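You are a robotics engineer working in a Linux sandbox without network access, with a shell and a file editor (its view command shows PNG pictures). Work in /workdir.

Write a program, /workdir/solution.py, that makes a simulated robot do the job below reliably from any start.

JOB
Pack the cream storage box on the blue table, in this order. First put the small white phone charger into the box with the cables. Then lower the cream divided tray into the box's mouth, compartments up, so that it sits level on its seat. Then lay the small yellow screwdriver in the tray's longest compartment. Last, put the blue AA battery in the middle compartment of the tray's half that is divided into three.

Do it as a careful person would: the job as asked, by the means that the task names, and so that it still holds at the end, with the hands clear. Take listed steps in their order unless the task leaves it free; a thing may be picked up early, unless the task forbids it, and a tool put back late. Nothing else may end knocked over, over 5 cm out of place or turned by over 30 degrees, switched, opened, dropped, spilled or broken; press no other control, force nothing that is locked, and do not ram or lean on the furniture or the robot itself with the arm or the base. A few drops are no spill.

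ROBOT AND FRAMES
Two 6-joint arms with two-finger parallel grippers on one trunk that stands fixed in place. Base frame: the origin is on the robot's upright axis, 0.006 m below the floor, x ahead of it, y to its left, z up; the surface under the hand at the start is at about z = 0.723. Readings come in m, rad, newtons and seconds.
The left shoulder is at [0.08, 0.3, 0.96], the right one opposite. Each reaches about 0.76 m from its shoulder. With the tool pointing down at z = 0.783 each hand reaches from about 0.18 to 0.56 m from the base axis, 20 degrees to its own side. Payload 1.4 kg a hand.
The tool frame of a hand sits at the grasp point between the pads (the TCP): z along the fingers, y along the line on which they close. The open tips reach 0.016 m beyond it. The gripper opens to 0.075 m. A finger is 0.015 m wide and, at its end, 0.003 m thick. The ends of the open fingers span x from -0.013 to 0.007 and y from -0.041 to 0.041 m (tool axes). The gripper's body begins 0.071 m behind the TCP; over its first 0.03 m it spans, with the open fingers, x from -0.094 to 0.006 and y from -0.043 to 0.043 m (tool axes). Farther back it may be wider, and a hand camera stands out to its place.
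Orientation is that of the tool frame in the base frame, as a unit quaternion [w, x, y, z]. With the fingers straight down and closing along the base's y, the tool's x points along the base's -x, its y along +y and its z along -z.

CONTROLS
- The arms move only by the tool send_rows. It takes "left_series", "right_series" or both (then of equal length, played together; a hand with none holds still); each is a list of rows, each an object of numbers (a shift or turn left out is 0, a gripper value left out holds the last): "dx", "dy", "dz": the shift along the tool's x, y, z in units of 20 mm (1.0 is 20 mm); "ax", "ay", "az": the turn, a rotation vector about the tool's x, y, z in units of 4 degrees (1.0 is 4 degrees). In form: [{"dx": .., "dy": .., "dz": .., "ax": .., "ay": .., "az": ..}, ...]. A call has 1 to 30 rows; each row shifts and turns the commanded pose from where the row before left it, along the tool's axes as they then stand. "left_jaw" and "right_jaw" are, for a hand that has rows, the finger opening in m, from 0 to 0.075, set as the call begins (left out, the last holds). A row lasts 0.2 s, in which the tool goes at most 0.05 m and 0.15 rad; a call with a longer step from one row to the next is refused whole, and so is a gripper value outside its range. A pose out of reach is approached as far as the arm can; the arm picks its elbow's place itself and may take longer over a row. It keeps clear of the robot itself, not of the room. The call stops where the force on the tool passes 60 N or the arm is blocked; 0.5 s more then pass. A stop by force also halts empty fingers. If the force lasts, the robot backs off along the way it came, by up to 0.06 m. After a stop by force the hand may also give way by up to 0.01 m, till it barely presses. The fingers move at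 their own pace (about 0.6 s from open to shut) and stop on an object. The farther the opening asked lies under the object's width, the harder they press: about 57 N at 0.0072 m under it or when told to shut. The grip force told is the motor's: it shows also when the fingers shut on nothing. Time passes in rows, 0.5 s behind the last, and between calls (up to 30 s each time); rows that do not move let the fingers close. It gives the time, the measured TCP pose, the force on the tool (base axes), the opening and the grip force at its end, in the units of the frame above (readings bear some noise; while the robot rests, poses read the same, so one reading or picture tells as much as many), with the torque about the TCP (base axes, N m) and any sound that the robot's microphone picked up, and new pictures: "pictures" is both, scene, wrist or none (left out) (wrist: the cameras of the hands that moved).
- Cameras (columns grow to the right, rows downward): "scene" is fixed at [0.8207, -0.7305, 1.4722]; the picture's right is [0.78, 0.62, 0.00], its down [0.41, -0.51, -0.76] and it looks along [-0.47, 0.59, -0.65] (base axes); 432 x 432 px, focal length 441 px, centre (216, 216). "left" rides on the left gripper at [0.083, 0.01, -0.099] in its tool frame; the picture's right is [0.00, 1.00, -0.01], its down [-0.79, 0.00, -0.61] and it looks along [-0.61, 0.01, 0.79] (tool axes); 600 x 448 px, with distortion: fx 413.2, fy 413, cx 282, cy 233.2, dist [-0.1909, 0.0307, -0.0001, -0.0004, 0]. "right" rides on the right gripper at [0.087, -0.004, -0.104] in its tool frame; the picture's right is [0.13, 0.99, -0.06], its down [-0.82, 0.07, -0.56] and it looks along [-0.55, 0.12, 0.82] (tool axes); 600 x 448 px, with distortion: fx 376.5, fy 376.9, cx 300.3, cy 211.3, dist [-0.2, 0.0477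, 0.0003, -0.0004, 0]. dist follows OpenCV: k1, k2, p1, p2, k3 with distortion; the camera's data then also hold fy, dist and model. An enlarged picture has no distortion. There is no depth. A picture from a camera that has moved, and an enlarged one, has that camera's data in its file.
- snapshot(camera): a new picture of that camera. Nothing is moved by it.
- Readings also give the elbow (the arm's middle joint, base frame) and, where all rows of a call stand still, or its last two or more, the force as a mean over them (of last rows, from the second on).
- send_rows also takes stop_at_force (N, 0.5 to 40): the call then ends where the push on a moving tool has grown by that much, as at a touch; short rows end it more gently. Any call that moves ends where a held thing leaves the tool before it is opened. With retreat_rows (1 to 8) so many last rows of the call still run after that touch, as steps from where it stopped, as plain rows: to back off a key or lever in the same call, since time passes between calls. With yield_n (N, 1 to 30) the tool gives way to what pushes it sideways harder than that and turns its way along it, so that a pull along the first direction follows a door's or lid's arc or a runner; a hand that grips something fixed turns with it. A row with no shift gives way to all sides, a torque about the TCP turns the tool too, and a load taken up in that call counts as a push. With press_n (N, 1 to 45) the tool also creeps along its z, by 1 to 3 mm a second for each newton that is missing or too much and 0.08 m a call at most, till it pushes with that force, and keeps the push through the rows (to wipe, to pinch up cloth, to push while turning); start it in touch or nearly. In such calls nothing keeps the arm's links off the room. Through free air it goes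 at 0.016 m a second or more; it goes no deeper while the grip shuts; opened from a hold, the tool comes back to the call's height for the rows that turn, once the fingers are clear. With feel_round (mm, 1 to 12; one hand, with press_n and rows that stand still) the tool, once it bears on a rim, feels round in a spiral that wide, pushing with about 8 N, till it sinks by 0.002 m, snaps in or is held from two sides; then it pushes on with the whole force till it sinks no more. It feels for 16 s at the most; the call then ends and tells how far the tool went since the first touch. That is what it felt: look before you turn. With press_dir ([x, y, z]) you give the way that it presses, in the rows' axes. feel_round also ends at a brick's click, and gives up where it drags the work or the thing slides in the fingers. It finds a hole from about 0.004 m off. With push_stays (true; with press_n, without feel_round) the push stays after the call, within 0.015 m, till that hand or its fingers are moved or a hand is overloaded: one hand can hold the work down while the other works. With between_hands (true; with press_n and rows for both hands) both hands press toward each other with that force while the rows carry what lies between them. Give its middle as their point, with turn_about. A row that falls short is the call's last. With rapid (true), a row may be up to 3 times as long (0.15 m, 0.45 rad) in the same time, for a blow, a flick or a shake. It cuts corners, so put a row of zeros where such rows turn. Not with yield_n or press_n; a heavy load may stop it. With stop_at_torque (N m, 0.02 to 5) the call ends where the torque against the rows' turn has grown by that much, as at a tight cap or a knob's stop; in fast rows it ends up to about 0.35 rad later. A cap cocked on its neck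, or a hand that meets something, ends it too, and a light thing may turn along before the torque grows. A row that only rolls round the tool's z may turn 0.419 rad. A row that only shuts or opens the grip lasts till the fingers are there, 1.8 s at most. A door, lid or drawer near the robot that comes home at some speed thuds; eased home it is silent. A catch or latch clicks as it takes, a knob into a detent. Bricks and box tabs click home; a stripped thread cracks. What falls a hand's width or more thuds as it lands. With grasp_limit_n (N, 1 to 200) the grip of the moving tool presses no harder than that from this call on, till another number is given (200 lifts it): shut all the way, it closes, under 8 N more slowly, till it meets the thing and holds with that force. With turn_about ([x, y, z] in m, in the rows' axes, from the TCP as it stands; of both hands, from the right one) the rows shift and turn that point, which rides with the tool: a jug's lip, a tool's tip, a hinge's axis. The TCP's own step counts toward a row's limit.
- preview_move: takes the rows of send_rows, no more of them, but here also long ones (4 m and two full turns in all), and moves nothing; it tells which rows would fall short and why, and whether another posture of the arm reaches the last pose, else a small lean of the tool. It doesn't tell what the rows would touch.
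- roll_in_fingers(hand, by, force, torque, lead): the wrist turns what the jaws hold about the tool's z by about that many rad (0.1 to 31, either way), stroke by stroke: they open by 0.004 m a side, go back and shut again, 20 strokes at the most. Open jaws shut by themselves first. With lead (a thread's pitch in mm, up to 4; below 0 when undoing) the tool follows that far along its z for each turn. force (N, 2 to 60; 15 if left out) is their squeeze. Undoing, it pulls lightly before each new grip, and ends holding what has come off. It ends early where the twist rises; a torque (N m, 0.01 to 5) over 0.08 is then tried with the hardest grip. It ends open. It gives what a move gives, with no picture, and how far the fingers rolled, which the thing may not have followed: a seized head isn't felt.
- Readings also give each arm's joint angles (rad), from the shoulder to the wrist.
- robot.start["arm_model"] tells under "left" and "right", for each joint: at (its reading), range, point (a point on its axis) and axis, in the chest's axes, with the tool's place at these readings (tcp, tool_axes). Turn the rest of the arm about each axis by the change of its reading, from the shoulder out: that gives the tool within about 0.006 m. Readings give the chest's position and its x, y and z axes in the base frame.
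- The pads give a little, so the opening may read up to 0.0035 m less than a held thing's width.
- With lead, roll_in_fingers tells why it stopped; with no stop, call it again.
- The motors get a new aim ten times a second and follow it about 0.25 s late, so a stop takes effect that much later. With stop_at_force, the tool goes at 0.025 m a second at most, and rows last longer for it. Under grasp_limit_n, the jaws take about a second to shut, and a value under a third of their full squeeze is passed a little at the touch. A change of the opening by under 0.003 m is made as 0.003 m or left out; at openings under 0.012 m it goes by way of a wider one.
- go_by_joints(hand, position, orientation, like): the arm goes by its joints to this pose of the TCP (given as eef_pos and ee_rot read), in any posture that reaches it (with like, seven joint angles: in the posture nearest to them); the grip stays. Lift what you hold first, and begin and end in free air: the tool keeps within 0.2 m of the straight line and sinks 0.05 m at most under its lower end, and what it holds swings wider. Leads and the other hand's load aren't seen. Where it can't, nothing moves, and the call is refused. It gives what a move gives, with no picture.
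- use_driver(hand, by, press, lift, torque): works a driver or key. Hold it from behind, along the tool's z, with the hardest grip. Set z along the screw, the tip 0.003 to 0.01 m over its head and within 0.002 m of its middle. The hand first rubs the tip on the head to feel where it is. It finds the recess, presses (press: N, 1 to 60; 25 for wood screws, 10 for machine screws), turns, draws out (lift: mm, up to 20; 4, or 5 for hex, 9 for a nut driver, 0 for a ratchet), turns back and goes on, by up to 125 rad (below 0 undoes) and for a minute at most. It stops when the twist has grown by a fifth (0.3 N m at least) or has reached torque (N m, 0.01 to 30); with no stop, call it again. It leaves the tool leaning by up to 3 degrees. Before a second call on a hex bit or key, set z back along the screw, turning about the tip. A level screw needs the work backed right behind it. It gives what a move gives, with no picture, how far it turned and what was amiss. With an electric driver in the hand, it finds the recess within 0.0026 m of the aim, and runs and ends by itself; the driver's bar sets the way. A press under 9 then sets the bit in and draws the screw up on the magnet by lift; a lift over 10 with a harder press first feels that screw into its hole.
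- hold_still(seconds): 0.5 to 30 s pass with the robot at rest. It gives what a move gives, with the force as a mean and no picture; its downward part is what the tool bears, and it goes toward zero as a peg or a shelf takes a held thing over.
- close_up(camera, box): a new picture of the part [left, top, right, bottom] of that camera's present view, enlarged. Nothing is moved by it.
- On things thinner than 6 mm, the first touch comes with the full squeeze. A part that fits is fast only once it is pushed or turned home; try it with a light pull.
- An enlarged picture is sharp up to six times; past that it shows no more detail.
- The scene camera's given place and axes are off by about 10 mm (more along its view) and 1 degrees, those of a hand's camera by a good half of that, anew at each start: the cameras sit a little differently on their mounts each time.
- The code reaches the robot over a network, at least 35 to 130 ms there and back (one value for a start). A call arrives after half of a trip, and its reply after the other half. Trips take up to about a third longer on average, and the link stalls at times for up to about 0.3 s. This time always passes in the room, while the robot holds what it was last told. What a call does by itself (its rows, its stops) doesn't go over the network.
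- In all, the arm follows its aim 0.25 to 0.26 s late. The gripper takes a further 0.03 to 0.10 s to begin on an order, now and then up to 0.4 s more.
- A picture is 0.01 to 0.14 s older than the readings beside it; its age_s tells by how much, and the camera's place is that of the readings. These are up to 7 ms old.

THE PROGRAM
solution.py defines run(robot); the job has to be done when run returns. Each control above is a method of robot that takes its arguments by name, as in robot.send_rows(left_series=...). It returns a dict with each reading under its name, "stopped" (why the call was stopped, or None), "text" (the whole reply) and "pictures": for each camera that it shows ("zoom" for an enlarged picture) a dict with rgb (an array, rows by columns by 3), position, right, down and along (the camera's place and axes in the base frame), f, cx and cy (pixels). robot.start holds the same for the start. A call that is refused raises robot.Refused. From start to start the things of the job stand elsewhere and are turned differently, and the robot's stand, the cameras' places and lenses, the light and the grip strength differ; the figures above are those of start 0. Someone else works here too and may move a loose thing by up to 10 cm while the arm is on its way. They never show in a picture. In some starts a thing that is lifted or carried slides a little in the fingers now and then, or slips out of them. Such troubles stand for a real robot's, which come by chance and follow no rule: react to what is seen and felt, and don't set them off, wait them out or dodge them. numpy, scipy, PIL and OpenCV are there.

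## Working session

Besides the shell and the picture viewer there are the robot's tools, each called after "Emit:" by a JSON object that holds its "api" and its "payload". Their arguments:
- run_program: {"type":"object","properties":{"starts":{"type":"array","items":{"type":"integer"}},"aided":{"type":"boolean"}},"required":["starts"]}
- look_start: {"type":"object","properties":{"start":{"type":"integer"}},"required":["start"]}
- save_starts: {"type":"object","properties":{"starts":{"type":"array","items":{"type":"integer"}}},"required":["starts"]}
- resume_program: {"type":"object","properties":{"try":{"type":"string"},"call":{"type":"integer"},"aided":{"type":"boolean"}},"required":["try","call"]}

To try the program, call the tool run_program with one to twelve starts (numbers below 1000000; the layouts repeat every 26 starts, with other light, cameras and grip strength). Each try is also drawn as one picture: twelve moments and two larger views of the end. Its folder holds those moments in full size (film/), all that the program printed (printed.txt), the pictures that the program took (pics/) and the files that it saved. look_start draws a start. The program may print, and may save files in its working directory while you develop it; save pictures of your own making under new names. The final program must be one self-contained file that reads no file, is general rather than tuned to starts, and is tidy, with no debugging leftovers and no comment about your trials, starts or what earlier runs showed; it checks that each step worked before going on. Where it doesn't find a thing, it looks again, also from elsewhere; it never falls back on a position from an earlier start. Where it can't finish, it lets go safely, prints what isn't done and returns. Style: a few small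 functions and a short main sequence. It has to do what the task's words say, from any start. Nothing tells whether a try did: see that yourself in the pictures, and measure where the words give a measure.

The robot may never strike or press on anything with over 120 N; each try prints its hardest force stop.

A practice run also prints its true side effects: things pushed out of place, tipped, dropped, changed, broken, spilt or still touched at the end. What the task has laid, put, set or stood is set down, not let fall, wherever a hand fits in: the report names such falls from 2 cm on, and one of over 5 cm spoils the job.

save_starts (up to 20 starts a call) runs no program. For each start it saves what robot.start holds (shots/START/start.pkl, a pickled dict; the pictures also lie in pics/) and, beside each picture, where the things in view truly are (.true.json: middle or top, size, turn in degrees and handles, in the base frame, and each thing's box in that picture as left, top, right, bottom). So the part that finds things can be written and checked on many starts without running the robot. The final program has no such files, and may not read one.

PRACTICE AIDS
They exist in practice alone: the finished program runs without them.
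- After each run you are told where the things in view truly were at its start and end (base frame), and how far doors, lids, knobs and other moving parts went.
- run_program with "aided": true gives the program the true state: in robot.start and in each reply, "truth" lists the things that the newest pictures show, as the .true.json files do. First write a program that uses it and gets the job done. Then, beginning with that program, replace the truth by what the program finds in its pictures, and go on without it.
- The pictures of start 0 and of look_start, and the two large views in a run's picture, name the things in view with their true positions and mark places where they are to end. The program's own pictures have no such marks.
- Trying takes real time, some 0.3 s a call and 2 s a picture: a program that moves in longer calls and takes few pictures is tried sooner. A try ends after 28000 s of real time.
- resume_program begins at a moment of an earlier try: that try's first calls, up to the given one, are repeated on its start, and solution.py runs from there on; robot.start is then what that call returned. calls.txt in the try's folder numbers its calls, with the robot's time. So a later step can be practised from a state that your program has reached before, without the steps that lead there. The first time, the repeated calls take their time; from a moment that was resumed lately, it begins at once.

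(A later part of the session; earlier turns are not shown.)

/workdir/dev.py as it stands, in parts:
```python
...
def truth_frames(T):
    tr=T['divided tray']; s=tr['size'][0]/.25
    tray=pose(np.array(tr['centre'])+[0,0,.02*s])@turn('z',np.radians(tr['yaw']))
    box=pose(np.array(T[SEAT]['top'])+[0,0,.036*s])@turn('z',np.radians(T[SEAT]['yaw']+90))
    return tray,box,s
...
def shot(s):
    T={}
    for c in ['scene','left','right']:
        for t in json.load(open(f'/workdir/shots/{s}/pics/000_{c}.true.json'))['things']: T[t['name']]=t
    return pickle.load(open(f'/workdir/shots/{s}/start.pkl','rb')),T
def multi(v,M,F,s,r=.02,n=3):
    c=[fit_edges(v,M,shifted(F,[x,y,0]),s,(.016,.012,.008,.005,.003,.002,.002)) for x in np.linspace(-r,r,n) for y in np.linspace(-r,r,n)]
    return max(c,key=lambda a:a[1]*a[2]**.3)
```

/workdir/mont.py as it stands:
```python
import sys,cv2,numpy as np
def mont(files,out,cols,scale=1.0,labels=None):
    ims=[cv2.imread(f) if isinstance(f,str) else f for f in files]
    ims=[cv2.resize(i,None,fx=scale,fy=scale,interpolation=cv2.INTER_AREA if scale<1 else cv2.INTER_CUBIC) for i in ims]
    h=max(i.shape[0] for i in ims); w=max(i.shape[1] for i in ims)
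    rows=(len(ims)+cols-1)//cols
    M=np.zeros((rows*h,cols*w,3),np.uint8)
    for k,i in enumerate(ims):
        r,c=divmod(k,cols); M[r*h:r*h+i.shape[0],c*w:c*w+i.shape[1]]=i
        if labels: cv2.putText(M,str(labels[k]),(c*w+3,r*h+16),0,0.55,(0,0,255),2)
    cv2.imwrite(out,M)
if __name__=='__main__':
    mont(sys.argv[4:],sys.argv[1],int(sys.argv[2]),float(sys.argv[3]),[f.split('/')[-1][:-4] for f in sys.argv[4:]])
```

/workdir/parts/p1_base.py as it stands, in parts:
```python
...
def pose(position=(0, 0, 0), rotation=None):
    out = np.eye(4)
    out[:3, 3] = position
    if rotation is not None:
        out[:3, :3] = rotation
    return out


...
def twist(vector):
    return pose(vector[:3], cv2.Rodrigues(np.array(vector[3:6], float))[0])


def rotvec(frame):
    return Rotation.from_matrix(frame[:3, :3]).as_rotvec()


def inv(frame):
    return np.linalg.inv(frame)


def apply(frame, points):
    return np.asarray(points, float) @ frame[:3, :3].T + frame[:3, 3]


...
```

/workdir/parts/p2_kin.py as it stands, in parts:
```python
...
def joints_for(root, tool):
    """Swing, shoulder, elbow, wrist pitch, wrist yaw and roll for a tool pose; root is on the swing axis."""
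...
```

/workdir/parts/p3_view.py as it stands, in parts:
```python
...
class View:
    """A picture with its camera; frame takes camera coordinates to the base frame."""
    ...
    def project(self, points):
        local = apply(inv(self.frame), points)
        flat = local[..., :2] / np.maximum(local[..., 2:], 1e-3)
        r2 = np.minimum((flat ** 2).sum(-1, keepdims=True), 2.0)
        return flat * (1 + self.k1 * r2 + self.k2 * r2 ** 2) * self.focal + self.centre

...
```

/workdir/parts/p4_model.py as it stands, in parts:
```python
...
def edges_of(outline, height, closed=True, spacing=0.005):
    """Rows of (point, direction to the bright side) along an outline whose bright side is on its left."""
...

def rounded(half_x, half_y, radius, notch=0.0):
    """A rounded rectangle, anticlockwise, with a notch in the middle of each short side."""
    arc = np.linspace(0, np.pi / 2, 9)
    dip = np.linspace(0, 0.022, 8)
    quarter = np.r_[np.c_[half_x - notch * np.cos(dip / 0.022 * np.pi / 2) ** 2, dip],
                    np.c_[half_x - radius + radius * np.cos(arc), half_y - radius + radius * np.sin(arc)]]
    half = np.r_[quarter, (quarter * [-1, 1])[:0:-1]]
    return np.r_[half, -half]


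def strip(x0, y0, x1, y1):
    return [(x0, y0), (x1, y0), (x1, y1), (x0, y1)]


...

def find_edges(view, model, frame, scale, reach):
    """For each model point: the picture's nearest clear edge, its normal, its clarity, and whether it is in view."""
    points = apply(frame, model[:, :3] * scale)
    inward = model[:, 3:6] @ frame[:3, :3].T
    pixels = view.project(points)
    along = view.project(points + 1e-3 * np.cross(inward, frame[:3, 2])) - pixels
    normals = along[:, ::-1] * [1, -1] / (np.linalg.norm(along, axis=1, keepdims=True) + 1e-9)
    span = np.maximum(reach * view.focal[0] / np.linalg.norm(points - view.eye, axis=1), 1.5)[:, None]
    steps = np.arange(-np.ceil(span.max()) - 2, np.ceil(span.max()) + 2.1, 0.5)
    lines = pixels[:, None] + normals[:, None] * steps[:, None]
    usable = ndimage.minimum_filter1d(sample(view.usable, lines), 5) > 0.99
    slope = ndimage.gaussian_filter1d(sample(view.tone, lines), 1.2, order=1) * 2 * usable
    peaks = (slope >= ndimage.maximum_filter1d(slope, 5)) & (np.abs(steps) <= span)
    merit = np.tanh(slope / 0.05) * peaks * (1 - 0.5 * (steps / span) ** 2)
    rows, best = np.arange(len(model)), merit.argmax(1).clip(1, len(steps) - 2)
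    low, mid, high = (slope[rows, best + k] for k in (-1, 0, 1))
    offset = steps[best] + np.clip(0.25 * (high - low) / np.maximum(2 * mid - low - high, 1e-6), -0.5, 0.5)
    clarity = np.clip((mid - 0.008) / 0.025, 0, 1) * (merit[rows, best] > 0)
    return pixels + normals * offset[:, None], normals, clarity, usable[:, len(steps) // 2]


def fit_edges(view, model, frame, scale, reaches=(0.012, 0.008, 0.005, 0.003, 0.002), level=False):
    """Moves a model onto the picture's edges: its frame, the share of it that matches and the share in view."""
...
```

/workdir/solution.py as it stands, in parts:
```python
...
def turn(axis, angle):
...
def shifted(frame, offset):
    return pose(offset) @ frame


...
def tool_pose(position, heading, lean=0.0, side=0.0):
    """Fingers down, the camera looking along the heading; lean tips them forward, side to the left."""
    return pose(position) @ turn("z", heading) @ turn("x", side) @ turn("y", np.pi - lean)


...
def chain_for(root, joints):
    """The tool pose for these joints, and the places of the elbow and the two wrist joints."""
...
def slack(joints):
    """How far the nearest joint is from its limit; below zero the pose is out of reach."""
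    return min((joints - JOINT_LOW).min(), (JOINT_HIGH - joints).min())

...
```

View /workdir/v/a.png

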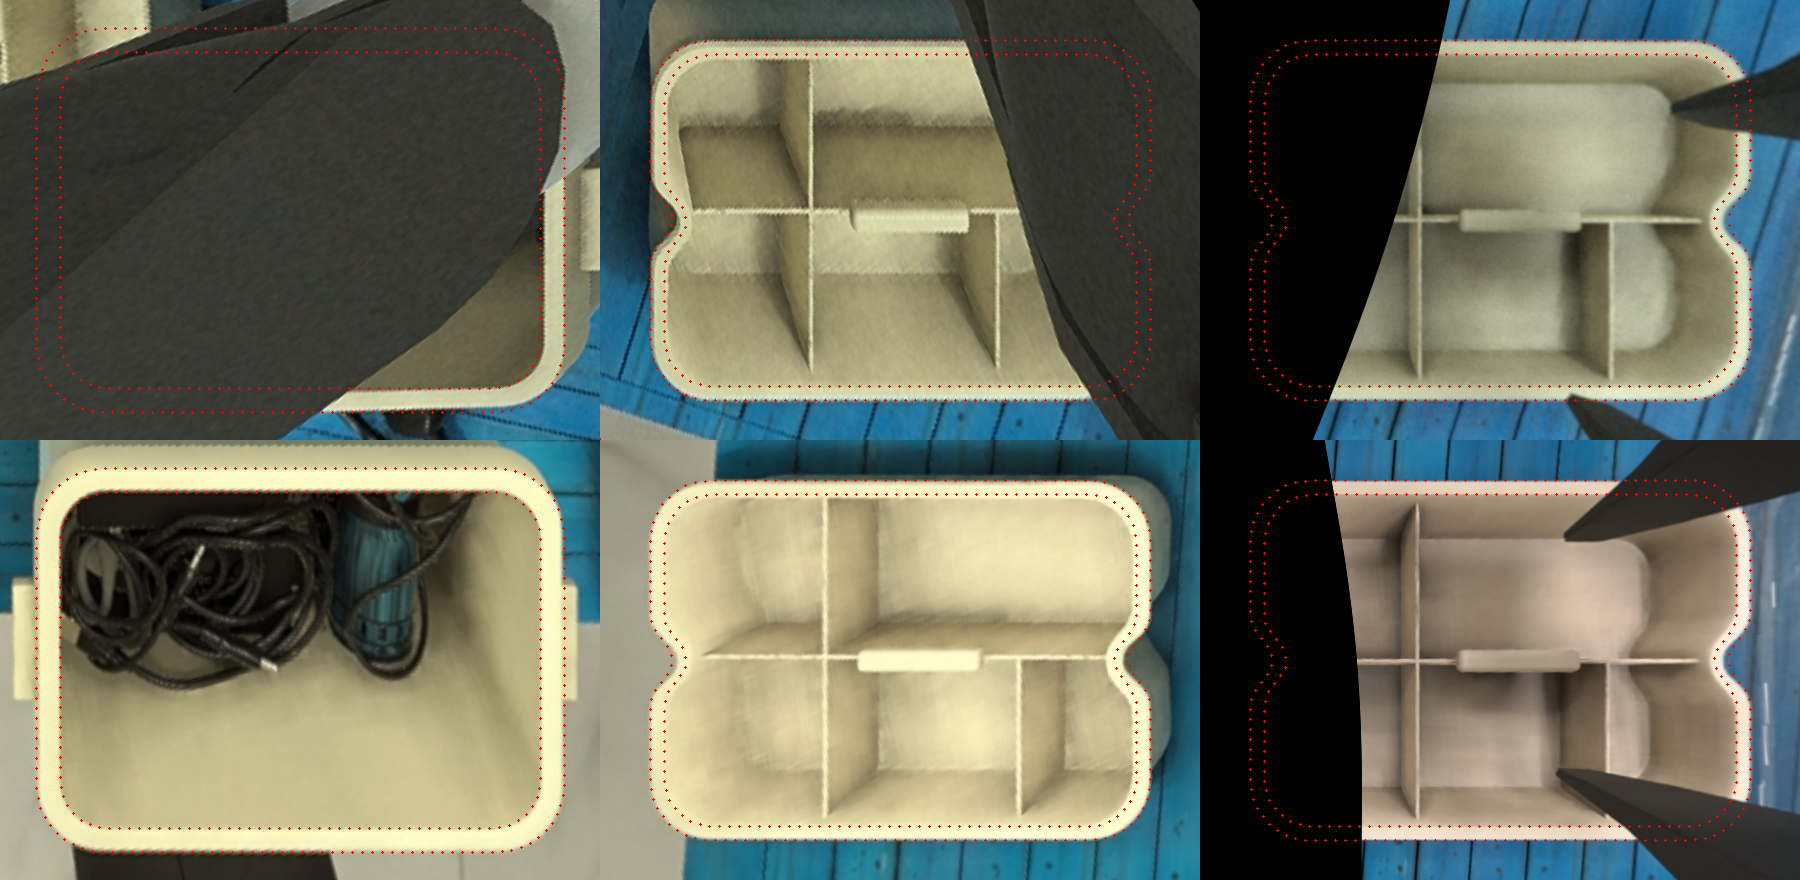

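```bash
cd /workdir; cat > t3.py <<'E'
from dev import *
def rr(hx,hy,r,notch,w):
    arc=np.linspace(0,np.pi/2,9); dip=np.linspace(0,.03,11)
    q=np.r_[np.c_[hx-notch*np.exp(-(dip/w)**2),dip],np.c_[hx-r+r*np.cos(arc),hy-r+r*np.sin(arc)]]
    h=np.r_[q,(q*[-1,1])[:0:-1]]; return np.r_[h,-h]
def seg(o,z,n=None):
    o=np.array(o,float); out=[]
    for i,(a,b) in enumerate(zip(o,np.roll(o,-1,0))):
        k=n[i]; 
        for t in (np.arange(k)+.5)/max(k,1):
            d=(b-a)/np.linalg.norm(b-a); out.append([*(a+(b-a)*t),z,-d[1],d[0],0])
    return np.array(out)
N={}
def E(key,o,z):
    o=np.array(o,float)
    if key not in N: N[key]=np.round(np.linalg.norm(o-np.roll(o,-1,0),axis=1)/.005).astype(int)
    return seg(o,z,N[key])
def traym(p):
    ro,no,wo,ix,iy,ri,ni,wi,zw,t,x1,x2,h0,h1,hw,hz=p
    return np.r_[E(0,rr(.125,.09,ro,no,wo),0),E(1,rr(ix,iy,ri,ni,wi)[::-1],0),E(2,strip(-.098,-t,-.025,t),zw),E(3,strip(.042,-t,.098,t),zw),
       E(4,strip(x1-t,-.075,x1+t,.075),zw),E(5,strip(x2-t,.005,x2+t,.075),zw),E(6,strip(h0,-hw,h1,hw),hz)]
def boxm(p):
    ox,oy,ro,ri=p
    return np.r_[E(10,rr(ox,oy,ro,0,1),0),E(11,rr(.12,.084,ri,0,1)[::-1],0)]
pt=np.array([.03,.014,.014,.117,.082,.023,.014,.014,-.003,.001,-.04,.056,-.022,.038,.004,0]); pb=np.array([.132,.096,.034,.024])
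V={'t':[],'b':[]}
def add(tag,pic,T,r,hand):
    try: tray,box,s=truth_frames(T)
    except KeyError: return
    v=View(pic)
    if hand: v.usable=1-cv2.dilate(cv2.morphologyEx((v.rgb.max(2)<70).astype(np.float32)*(np.arange(448)>150)[:,None].astype(np.float32),cv2.MORPH_OPEN,np.ones((5,5))),np.ones((5,5)))
    for k,M,F in (('t',traym(pt),tray),('b',boxm(pb),box)):
        if find_edges(v,M,F,s,.001)[3].mean()<.55: continue
        if not hand and tag[-3:]!={'t':'ray','b':'box'}[k]: continue
        G,q,seen=multi(v,M,F,s)
        if q>.6 and seen>.55: V[k].append([tag,v,G,s,F,r,hand,q,seen])
for st in (0,1,4,10):
    T={}
    for tag,r in pickle.load(open(f'runs/004_start{st}/log.pkl','rb')):
        T.update({t['name']:t for t in r['truth']})
        for c,p in r['pictures'].items():
            if c!='scene': add(f'{st} {tag}',p,T,r,c if c!='zoom' else None)
T=shot(0)[1]
for i,r in enumerate(pickle.load(open('runs/003_start0/log.pkl','rb'))):
    for c,p in r.get('pictures',{}).items():
        if c in('left','right'): add(f'0 r{i}',p,T,r,c)
for k,fn,p in (('t',traym,pt),('b',boxm,pb)):
    for it in range(5):
        A=np.zeros((len(p),len(p)));b=np.zeros(len(p))
        M=fn(p); dM=[fn(p+1e-4*u) for u in np.eye(len(p))]
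        for e in V[k]:
            v,G,s=e[1:4]; G,e[7],e[8]=fit_edges(v,M,G,s,(.003,.002,.0015)); e[2]=G
            f,n,c,_=find_edges(v,M,G,s,.003 if it<2 else .0015)
            res=lambda M,G:((v.project(apply(G,M[:,:3]*s))-f)*n).sum(1)
            r0=res(M,G); w=np.sqrt(c/(1+(r0/(2 if it<2 else 1))**2))
            Jp=np.column_stack([(res(m,G)-r0)/1e-4 for m in dM])*w[:,None]; Jx=np.column_stack([(res(M,G@twist(1e-4*u))-r0)/1e-4 for u in np.eye(6)])*w[:,None]
            Q=np.linalg.qr(Jx)[0]; Jp-=Q@(Q.T@Jp); A+=Jp.T@Jp; b+=Jp.T@(r0*w)
        p-=np.linalg.solve(A,b)
    print(k,len(V[k]),p)
rows=[]
for k in V:
    for tag,v,G,s,F,r,hand,q,seen in V[k]:
        if not hand or np.linalg.norm(v.eye-F[:3,3])>.42: continue
        qq=r[hand+'_ee_rot']; tool=pose(r[hand+'_eef_pos'],Rotation.from_quat(np.roll(qq,-1)).as_matrix())
        true=F@inv(G)@tool; D=inv(tool)@true
        j=joints_for(np.array([.06,.3 if hand=='left' else -.3,.96]),tool)
        rows.append(f"{tag.split()[0]:>2} {hand[0]} {tag.split()[1][-2:]} {k} q{q:.2f} tool {np.round(D[:3,3]*1000).astype(int)} {np.round(np.degrees(rotvec(D)),1)} world {np.round(np.degrees(rotvec(true@inv(tool))),1)} {np.round(j,1)}")
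print('\n'.join(sorted(rows)))
E
python3 t3.py
```

```text
t 37 [ 0.0306  0.0142  0.0122  0.1176  0.0822  0.0266  0.0143  0.0157 -0.0039  0.0012 -0.0403  0.057  -0.0203  0.0395  0.0052 -0.0002]
b 23 [0.1308 0.0949 0.0314 0.0239]
 0 l r4 t q0.93 tool [-4 -4 -2] [ 0.2 -0.8  0.8] world [-0.3 -0.8 -0.8] [-0.2  0.5  1.3  1.3  0.  -0. ]
 0 l r7 t q0.93 tool [-5 -4 -1] [ 0.1 -1.   0.5] world [-0.4 -0.9 -0.5] [-0.2  0.8  1.   1.5 -0.  -0. ]
 0 l r8 t q0.85 tool [-4 -5 -1] [ 0.2 -0.3  1.1] world [-0.1 -0.3 -1.1] [-0.2  0.8  1.3  0.9  0.  -0. ]
 0 l r9 t q0.88 tool [-4 -4 -2] [-0.1  0.8  1.3] world [-0.5  0.3 -1.4] [-0.1  0.7  1.5  0.8 -0.  -1.3]
 0 l rt t q0.95 tool [-5 -4 -2] [ 0.4 -0.6  1. ] world [-0.4 -0.5 -1. ] [-0.   0.5  1.6  1.   0.   0. ]
 0 l t1 t q0.91 tool [-4 -2 -1] [ 0.2 -0.5  0.7] world [-0.3 -0.5 -0.7] [-0.2  1.   0.6  1.5 -0.   0. ]
 0 l t4 t q0.93 tool [-5 -5  1] [-0.2 -0.8  0.9] world [-0.7 -0.4 -0.9] [-0.3  0.8  0.8  1.5 -0.1  1.1]
 0 r 10 b q0.77 tool [ -1  25 -18] [ 3.1 -3.5  2.8] world [-3.2 -3.5 -2.8] [-0.   0.4  1.3  1.5  0.  -0. ]
 0 r 11 b q0.73 tool [-21  -3  -9] [-5.6  5.6  2.3] world [ 3.7  7.  -2.2] [0.3 0.5 1.1 1.5 0.  0.1]
 0 r 12 b q0.91 tool [ 0  8 -5] [-2.1 -2.4  1.6] world [ 2.  -2.5 -1.6] [0.3 0.8 0.9 1.5 0.  0.4]
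 0 r 13 b q0.92 tool [-5  7 -4] [ 1.  -2.7  1.9] world [ 2.1 -2.  -1.9] [ 0.4  0.8  1.   1.4  0.  -0.7]
 0 r b1 b q0.92 tool [-2  7 -7] [-1.  -2.9  1.9] world [ 2.4 -2.1 -1.7] [ 0.4  0.7  0.9  1.3 -0.   0. ]
 0 r b2 b q0.89 tool [ 0  8 -8] [-2.5 -2.   1.8] world [ 2.4 -2.4 -1.3] [ 0.4  0.7  0.9  1.3 -0.1  0.6]
 0 r b3 b q0.96 tool [-4  6 -6] [ 0.7 -2.8  1.7] world [ 2.2 -1.8 -1.8] [ 0.4  0.7  0.9  1.3  0.1 -0.6]
 0 r s1 b q0.85 tool [  4  29 -16] [ 3.  -4.3  3. ] world [-2.1 -4.3 -3.6] [-0.1  0.3  1.1  1.5  0.  -0.1]
 1 l b2 b q0.93 tool [ 7 10 -4] [ 0.6  4.5 -0.8] world [-0.3  4.6  0.5] [-0.7  1.   0.5  1.4  0.2 -0.6]
 1 l rt t q0.89 tool [  6  -4 -12] [ 3.4  2.6 -2.1] world [-3.4  2.6  2.1] [-0.   0.5  1.6  1.   0.   0. ]
 1 l t1 t q0.97 tool [  7   0 -10] [ 3.5  2.9 -2.3] world [-3.2  3.1  2.3] [-0.1  0.8  1.1  1.3 -0.   0. ]
 1 l t2 t q0.94 tool [  7   1 -12] [ 3.4  2.7 -2.3] world [-3.2  3.   2.3] [-0.1  0.9  1.3  1.  -0.   0. ]
 1 l t3 t q0.92 tool [11 -2 -8] [ 3.6 -1.7 -2.5] world [-2.7  2.9  2.5] [-0.2  0.8  1.5  0.9  0.   1.1]
 1 l t4 t q0.97 tool [10 -3 -7] [ 3.6 -1.7 -2.4] world [-2.7  2.9  2.4] [-0.2  0.7  1.2  1.3  0.   1.1]
 1 l t5 t q0.89 tool [  4  -4 -13] [-0.7  4.8 -2. ] world [-4.   2.8  2. ] [ 0.   0.7  1.1  1.3  0.  -1.1]
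 1 r b1 b q0.73 tool [ 8  5 -8] [-0.4 -5.2 -2.1] world [ 2.9 -4.2  2.2] [ 0.6  0.9  0.7  1.4 -0.   0. ]
 1 r b2 b q0.62 tool [-6 13  1] [-1.5 -2.5 -2.7] world [ 1.1 -2.5  2.9] [ 0.6  0.9  0.7  1.4 -0.1  0.6]
 4 l b1 b q0.92 tool [ -5 -10   4] [-1.4 -2.1 -3. ] world [-0.6 -2.3  3.1] [-0.7  1.   0.6  1.5  0.  -0. ]
 4 l b2 b q0.90 tool [ -1 -10   5] [ 0.1 -2.4 -2.7] world [-0.6 -2.4  2.7] [-0.7  1.   0.7  1.5  0.  -0.6]
 4 l b3 b q0.90 tool [-8 -8  5] [-2.4 -0.9 -3. ] world [-0.3 -2.3  3.2] [-0.7  0.9  0.7  1.5 -0.   0.6]
 4 l rt b q0.92 tool [-2 -8  4] [ 0.7 -2.9 -2.8] world [-0.7 -2.9  2.7] [-0.7  0.1  1.5  1.5  0.  -0.7]
 4 l t0 t q1.00 tool [-3 -4  3] [-1.  -2.5 -2.3] world [ 0.9 -2.5  2.3] [-0.   0.6  1.3  1.2 -0.   0. ]
 4 l t1 t q0.96 tool [-4 -2  3] [-1.1 -2.3 -2.5] world [ 1.  -2.3  2.5] [-0.   0.6  1.6  1.  -0.   0. ]
 4 l t2 t q0.97 tool [-4 -3  3] [-1.  -2.3 -2.4] world [ 0.9 -2.3  2.5] [-0.   0.7  1.7  0.7 -0.   0. ]
 4 l t3 t q0.90 tool [-2 -4  2] [-2.7 -0.1 -2.7] world [ 0.9 -2.6  2.6] [-0.2  0.6  1.9  0.7 -0.   1.1]
 4 l t4 t q0.97 tool [-2 -4  1] [-2.8 -0.2 -2.6] world [ 0.7 -2.7  2.5] [-0.2  0.4  1.6  1.1 -0.   1.1]
 4 l t5 t q0.93 tool [-7 -3  2] [ 1.6 -2.  -2.1] world [ 1.2 -2.3  2.1] [ 0.1  0.4  1.6  1.1 -0.  -1.1]
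 4 r b0 b q0.83 tool [-1  0  7] [-1.3  0.4 -3.2] world [0.  0.5 3.5] [ 0.7  0.8  0.6  1.5 -0.   0. ]
 4 r b1 b q0.92 tool [-1  1  5] [-0.6  0.3 -3.2] world [0.  0.4 3.2] [ 0.7  0.9  0.6  1.5 -0.   0. ]
 4 r b2 b q0.80 tool [0 3 5] [-0.5  0.4 -3.3] world [0.2 0.5 3.3] [ 0.7  0.9  0.7  1.4 -0.   0.6]
 4 r b3 b q0.92 tool [0 0 6] [-0.3  0.1 -2.9] world [-0.1  0.1  2.9] [ 0.7  0.9  0.7  1.5  0.  -0.6]
10 l rt t q0.81 tool [ 0  5 -7] [-0.9  2.2 -2.2] world [0.9 2.2 2.2] [ 0.   0.5  1.6  1.  -0.   0. ]
10 l s0 t q0.93 tool [-1  0 -9] [-1.1  2.6 -2.3] world [0.4 2.7 2.4] [ 0.2  0.1  1.6  1.4 -0.   0.1]
10 l s1 t q0.96 tool [ 1  2 -5] [-1.3  2.7 -2.5] world [0.6 2.7 2.7] [ 0.1  0.3  1.1  1.5 -0.   0.1]
10 l t1 t q0.90 tool [ 1  3 -7] [-1.   2.6 -2.2] world [0.4 2.7 2.3] [ 0.1  0.7  0.9  1.4  0.  -0. ]
10 l t2 t q0.91 tool [ 1  3 -7] [-0.7  2.5 -2.2] world [0.4 2.6 2.2] [ 0.1  0.8  1.1  1.2 -0.  -0. ]
10 r b1 b q0.95 tool [2 8 6] [ 0.9 -1.3 -0.4] world [-0.  -1.6 -0.1] [ 0.7  0.7  0.7  1.3 -0.   0. ]
```

```bash
cd /workdir
cat > t4.py <<'E'
from dev import *
from collections import defaultdict
D=defaultdict(list); e=[]
for s in range(40):
    d,T=shot(s); tray,box,k=truth_frames(T); tz=T['divided tray']['foot_top_z'][0]
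    e.append(round((tz-.75*k)*1000))
    for n,t in T.items():
        if 'centre' not in t: continue
        p=apply(inv(box),t['centre'])/k
        if n in('foil-lined tote bag','wide paint brush'): print(s,n[:4],t['centre'][:2],end=';')
        if abs(p[0])<.13 and abs(p[1])<.09 and n!='storage box':
            top=((t.get('top_z') or t['foot_top_z'][1])-tz)/k
            D[n].append([p[0],p[1],top,t.get('tilt',0)]+list(np.array(t.get('size',[0,0,0]))/k))
print('\n',e)
for n,v in D.items():
    v=np.array(v); print('%-24s'%n,len(v),np.round(v.mean(0),3),np.round(v.std(0)[:3],3))
for s in (0,26,1,27,7,33):
    d,T=shot(s); print(s,[(T[n]['centre'],T[n]['yaw'],T[n]['size'][0]) for n in ('divided tray','aa battery')])
E
python3 t4.py
```

```text
10 wide [0.688, -0.322];19 wide [0.707, -0.291];21 wide [0.643, -0.258];23 wide [0.642, -0.437];25 wide [0.662, -0.443];34 wide [0.71, -0.321];36 wide [0.688, -0.322];
 [6, 5, 6, 8, -4, -8, -11, -1, -9, 6, 4, 2, 7, -9, -7, -1, 5, 5, 11, -3, -5, -3, 6, 2, -2, -2, 6, 5, 6, 8, -4, -8, -11, -1, -9, 6, 4, 2, 7, -9]
blower cord              20 [ 0.083 -0.016  0.101  0.     0.     0.     0.   ] [0.001 0.001 0.001]
hot air blower           19 [ 0.078 -0.001  0.099  9.947  0.154  0.058  0.06 ] [0.001 0.001 0.001]
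blower plug              16 [  0.031  -0.045   0.09  111.375   0.033   0.015   0.061] [0.    0.    0.001]
modem                    12 [0.035 0.012 0.035 0.    0.142 0.118 0.032] [0.    0.    0.001]
coiled black cable       29 [-0.014  0.025  0.105  0.     0.     0.     0.   ] [0.    0.001 0.001]
coiled cable jack        21 [-0.014  0.062  0.092 98.952  0.009  0.009  0.043] [0.001 0.001 0.001]
thin black cable         27 [-0.03   0.03   0.074  0.     0.     0.     0.   ] [0. 0. 0.]
first audio cable jack   22 [-0.043  0.026  0.093 72.     0.009  0.009  0.043] [0.    0.001 0.   ]
laptop power adapter     25 [-0.053 -0.031  0.096  0.     0.104  0.036  0.03 ] [0.    0.001 0.   ]
black audio cable        30 [-0.091  0.033  0.098  0.     0.     0.     0.   ] [0.001 0.001 0.   ]
grey cable               19 [-0.088  0.041  0.079  0.     0.     0.     0.   ] [0.001 0.001 0.   ]
coiled cable USB plug    11 [-0.092  0.067  0.086 68.182  0.015  0.008  0.044] [0.    0.001 0.   ]
router power adapter     13 [-0.041 -0.019  0.065  0.     0.12   0.06   0.03 ] [0.    0.001 0.   ]
thin cable jack          10 [-0.051 -0.004  0.077 89.     0.01   0.01   0.043] [0.    0.001 0.   ]
grey cable USB plug      14 [-0.084  0.011  0.083 90.     0.015  0.008  0.044] [0.    0.001 0.   ]
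monitor power adapter    20 [-0.039  0.043  0.066  0.     0.122  0.056  0.03 ] [0.    0.001 0.   ]
thin cable USB plug      4 [-0.077  0.032  0.077 84.     0.015  0.008  0.044] [0.001 0.    0.   ]
0 [([0.505, 0.214, 0.742], 70.0, 0.239), ([0.422, -0.507, 0.729], -40.0, 0.047)]
26 [([0.505, 0.214, 0.742], 70.0, 0.239), ([0.422, -0.507, 0.729], -40.0, 0.047)]
1 [([0.474, 0.267, 0.732], -20.0, 0.236), ([0.617, -0.318, 0.72], -86.0, 0.046)]
27 [([0.474, 0.267, 0.732], -20.0, 0.236), ([0.617, -0.318, 0.72], -86.0, 0.046)]
7 [([0.59, 0.389, 0.806], -72.0, 0.262), ([0.625, -0.297, 0.793], -89.0, 0.053)]
33 [([0.59, 0.389, 0.806], -72.0, 0.262), ([0.625, -0.297, 0.793], -89.0, 0.053)]
```

```bash
cd /workdir
python3 - <<'E'
import re
s=open('parts/p4_model.py').read()
a=s.index('def rounded'); b=s.index('def find_edges')
s=s[:a]+'''def rounded(half_x, half_y, radius, notch=0.0, notch_width=1.0):
    """A rounded rectangle, anticlockwise, with a notch in the middle of each short side."""
    arc, dip = np.linspace(0, np.pi / 2, 9), np.linspace(0, 0.03, 11)
    quarter = np.r_[np.c_[half_x - notch * np.exp(-(dip / notch_width) ** 2), dip],
                    np.c_[half_x - radius + radius * np.cos(arc), half_y - radius + radius * np.sin(arc)]]
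    half = np.r_[quarter, (quarter * [-1, 1])[:0:-1]]
    return np.r_[half, -half]


def strip(x0, y0, x1, y1):
    return [(x0, y0), (x1, y0), (x1, y1), (x0, y1)]


# Proportions at scale 1. The frame of the box or tray is in the middle of its rim, x along the long side.
TABLE_HEIGHT, BOX_HEIGHT, TRAY_HEIGHT, FLANGE = 0.75, 0.16, 0.04, 0.004
CROSS_WALL, HALF_WALL, WALL_TOP = -0.0403, 0.057, -0.004
BOX_EDGES = np.r_[edges_of(rounded(0.132, 0.096, 0.032), 0), edges_of(rounded(0.121, 0.085, 0.024)[::-1], 0)]
TRAY_EDGES = np.r_[edges_of(rounded(0.125, 0.090, 0.0306, 0.0142, 0.0122), 0),
                   edges_of(rounded(0.1176, 0.0822, 0.0266, 0.0143, 0.0157)[::-1], 0),
                   edges_of(strip(-0.098, -0.0012, -0.025, 0.0012), WALL_TOP),
                   edges_of(strip(0.042, -0.0012, 0.098, 0.0012), WALL_TOP),
                   edges_of(strip(CROSS_WALL - 0.0012, -0.075, CROSS_WALL + 0.0012, 0.075), WALL_TOP),
                   edges_of(strip(HALF_WALL - 0.0012, 0.005, HALF_WALL + 0.0012, 0.075), WALL_TOP),
                   edges_of(strip(-0.0203, -0.0052, 0.0395, 0.0052), 0)]


'''+s[b:]
open('parts/p4_model.py','w').write(s)
E
cat > parts/x_exp.py <<'E'
import pickle
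LOG=[]
class Arm:
    def __init__(s,robot,name):
        s.robot,s.name=robot,name
        s.sign=1 if name=='left' else -1
        s.root=np.array([.06,.3*s.sign,.96]); s.read(robot.start); s.aim=s.at.copy()
    def read(s,r):
        q=r[s.name+'_ee_rot']; s.at=pose(r[s.name+'_eef_pos'],Rotation.from_quat(np.roll(q,-1)).as_matrix()); s.r=r
    def go(s,T,step=.04,**k):
        a,b=joints_for(s.root,s.aim),joints_for(s.root,T)
        if slack(b)<-.03: print('unreach',b); return
        n=1
        while True:
            P=[s.aim]+[chain_for(s.root,a+(b-a)*(i+1)/n)[0] for i in range(n)]
            D=[inv(p)@q for p,q in zip(P,P[1:])]
            if max(max(np.linalg.norm(d[:3,3])/step,np.linalg.norm(rotvec(d))/.14) for d in D)<=1: break
            n+=1
        rows=[dict(zip('dx dy dz ax ay az'.split(),map(float,np.r_[d[:3,3]/.02,np.degrees(rotvec(d))/4]))) for d in D]
        for i in range(0,n,30):
            r=s.robot.send_rows(**{s.name+'_series':rows[i:i+30]},**k)
        s.aim=T; s.read(r)
        if r['stopped']: print(r['stopped'])
def run(robot):
    np.set_printoptions(precision=1,suppress=True)
    L,R=Arm(robot,'left'),Arm(robot,'right')
    T={t['name']:t for t in robot.start['truth']}
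    d=np.radians
    tr=T['divided tray']; s=tr['size'][0]/.25
    tray=pose(np.array(tr['centre'])+[0,0,.02*s])@turn('z',d(tr['yaw']))
    c=View(robot.start['pictures']['scene'])
    def zoom(p,rad):
        u,w=c.project(p); h=c.focal[0]*rad/np.linalg.norm(p-c.eye); u,w=np.clip([u,w],h,432-h)
        r=robot.close_up(camera='scene',box=[int(u-h),int(w-h),int(u+h),int(w+h)])
        return [(t['centre'],t['yaw'],t['tilt']) for t in r['truth'] if t['name']=='divided tray']
    def see(tray):
        v=View(robot.snapshot(camera='left')['pictures']['left'])
        v.usable=1-cv2.dilate(cv2.morphologyEx((v.rgb.max(2)<70).astype(np.float32),cv2.MORPH_OPEN,np.ones((5,5))),np.ones((5,5)))
        cs=[fit_edges(v,TRAY_EDGES,shifted(tray,[x,y,0]),s) for x in (-.015,0,.015) for y in (-.015,0,.015)]
        return max(cs,key=lambda a:a[1])
    R.go(shifted(R.aim,[-.1,-.1,.08]))
    print(zoom(L.at[:3,3]+[0,0,.09],.13))
    for name,G in (('handle',tool_pose(np.array([.005,0,-.012])*s,0,0)),('end',tool_pose(np.array([-.075,0,-.018])*s,0,d(35))),('cross',tool_pose(np.array([CROSS_WALL,-.045,-.02])*s,d(90),d(45)))):
        L.go(shifted(tray@G,[0,0,.08]),left_jaw=.04)
        for k in range(2):
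            tray,q,seen=see(tray); L.go(shifted(tray@G,[0,0,.05]))
        L.go(tray@G,.012); L.go(shifted(L.aim,(tray@G-L.at)[:3,3]),.012)
        L.go(L.aim,left_jaw=0)
        t2,q,seen=see(tray); H=inv(L.at)@t2
        print(name,'open',L.r['left_opening'],L.r['left_gripper_force'],'grasp err',(inv(H)-G)[:3,3]*1000,round(q,2),round(seen,2))
        A=L.aim
        for k,dv in enumerate(([0,0,.06],[0,0,.06],[0,.04,.12],[0,0,.03])):
            L.go(shifted(A,dv),.02)
            if k==1: robot.hold_still(seconds=15)
            t2,q,seen=see(L.at@H); D=inv(L.at)@t2@inv(H)
            print('  ',round(q,2),D[:3,3]*1000,np.degrees(rotvec(D)),'lag',(L.at-L.aim)[:3,3]*1000, zoom(L.at[:3,3]+[0,0,.03],.18) if k==1 else '')
        L.go(shifted(A,[0,0,-.002]),.01); L.go(L.aim,left_jaw=.04); L.go(shifted(A,[0,0,.09]))
E
cat parts/p[1-4]*.py parts/x_exp.py > solution.py
```

```text
(no output)
```

Emit:
{"api": "run_program", "payload": {"starts": [20], "aided": true}}

```text
start 20: the program ran to its end; ended at 101 s after 68 calls; force stops 0; side effects: none; picture: runs/005_start20/film.png
truly, at the start (base frame, m): phone charger middle [0.463, -0.257, 0.729], turned 23.0 degrees; divided tray middle [0.45, 0.251, 0.737], turned -57.0 degrees; tray seat in the storage box's mouth top [0.482, -0.066, 0.837], turned 178.0 degrees; small screwdriver middle [0.558, -0.239, 0.723], turned 175.0 degrees; long tray compartment top [0.435, 0.204, 0.721], turned -57.0 degrees; aa battery middle [0.503, -0.348, 0.725], turned -97.0 degrees; middle tray compartment top [0.487, 0.265, 0.721], turned -57.0 degrees; blower cord middle [0.463, -0.144, 0.792]; hot air blower middle [0.478, -0.14, 0.78], turned -179.0 degrees; blower plug middle [0.437, -0.094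, 0.783], turned -37.0 degrees; storage box middle [0.482, -0.066, 0.795], turned 178.0 degrees; modem middle [0.491, -0.099, 0.737], turned -92.0 degrees; coiled black cable middle [0.506, -0.054, 0.797]; coiled cable jack middle [0.541, -0.055, 0.798], turned -165.0 degrees; thin black cable middle [0.511, -0.038, 0.786]; laptop power adapter middle [0.454, -0.014, 0.795], turned 87.0 degrees
truly, at the end (base frame, m): phone charger middle [0.463, -0.257, 0.729], turned 23.0 degrees; divided tray middle [0.455, 0.25, 0.737], turned -58.0 degrees; tray seat in the storage box's mouth top [0.482, -0.066, 0.837], turned 178.0 degrees; small screwdriver middle [0.558, -0.239, 0.723], turned 175.0 degrees; long tray compartment top [0.439, 0.203, 0.721], turned -58.0 degrees; aa battery middle [0.503, -0.348, 0.725], turned -97.0 degrees; middle tray compartment top [0.492, 0.264, 0.721], turned -58.0 degrees; grey cable USB plug middle [0.495, 0.015, 0.793], turned 91.0 degrees; black audio cable middle [0.516, 0.02, 0.788]; grey cable middle [0.525, 0.017, 0.78]; laptop power adapter middle [0.454, -0.014, 0.795], turned 87.0 degrees; coiled cable USB plug middle [0.549, 0.02, 0.789], turned 12.0 degrees; thin cable jack middle [0.479, -0.017, 0.786], turned 4.0 degrees; router power adapter middle [0.464, -0.026, 0.767], turned -91.0 degrees; first audio cable jack middle [0.508, -0.025, 0.796], turned 117.0 degrees; storage box lid middle [0.698, 0.298, 0.742], turned -85.0 degrees
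truly, parts that move: right lid latch turns from 0 (shut) to 100 (open) degrees: 96.7 at the start, 96.7 to 96.7 on the way, 96.7 at the end; lid carry handle turns from 0 (shut) to 180 (open) degrees: -0 at the start, -0 to -0 on the way, -0 at the end; left lid latch turns from 0 (shut) to 100 (open) degrees: 0.1 at the start, 0.1 to 0.1 on the way, 0.1 at the end
[([0.45, 0.251, 0.737], -57.0, 0)]
handle open 0.0094 50.8 grasp err [ 2.5  3.7 -1.6] 0.99 0.46
   0.94 [-0.5 -0.  -0.4] [-0.1 -0.1 -0. ] lag [-4.7  3.  -9.4] 
   0.95 [-0.5 -0.1 -0.4] [-0. -0. -0.] lag [-4.7  2.8 -9.5] [([0.441, 0.252, 0.783], -58.0, 2)]
   0.93 [-0.1  0.2 -0.3] [-0.1  0.   0. ] lag [ -3.4   0.1 -11.7] 
   0.97 [-0.2  0.  -0.3] [-0.3 -0.  -0. ] lag [4.6 0.7 3.2] 
end open 0.0012 51.3 grasp err [ 0.5  2.6 -0.6] 0.92 0.61
   0.91 [-0.1 -0.3  0.5] [ 0.1 -0.   0.2] lag [-5.4 -2.1 -6.9] 
   0.94 [ 0.1 -0.2  0.3] [0.1 0.  0.1] lag [-5.4 -2.  -7. ] [([0.441, 0.249, 0.785], -58.0, 2)]
   0.89 [ 0.2 -0.3 -0. ] [0.  0.1 0.1] lag [-5.5  0.3 -7.8] 
   0.93 [ 0.6 -0.9 -0. ] [0.  0.1 0.1] lag [0.2 1.5 2.4] 
cross open 0.0012 51.1 grasp err [ 256.1 -264.6   -0.4] 0.51 0.6
   0.53 [ 111.5  193.  -104.8] [20.7  0.2 22. ] lag [-6.8  3.1 -8.2] 
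   0.5 [-154.5 -341.1  145.5] [-53.6  -0.2 -57.5] lag [-6.7  3.1 -8.3] [([0.443, 0.253, 0.783], -58.0, 2)]
   0.49 [-289.  -337.3  271.6] [-76.3  -0.4 -81.9] lag [-5.5  0.2 -7.4] 
   0.53 [-49.7 -29.5  42.7] [-4.1  0.7 -6.7] lag [-0.8  0.6 -0.4]
```

```bash
cd /workdir; R=$(ls -d runs/*_start20 | tail -1); python3 mont.py v/a.png 4 1 $R/pics/*zoom.png
```

```text
(no output)
```

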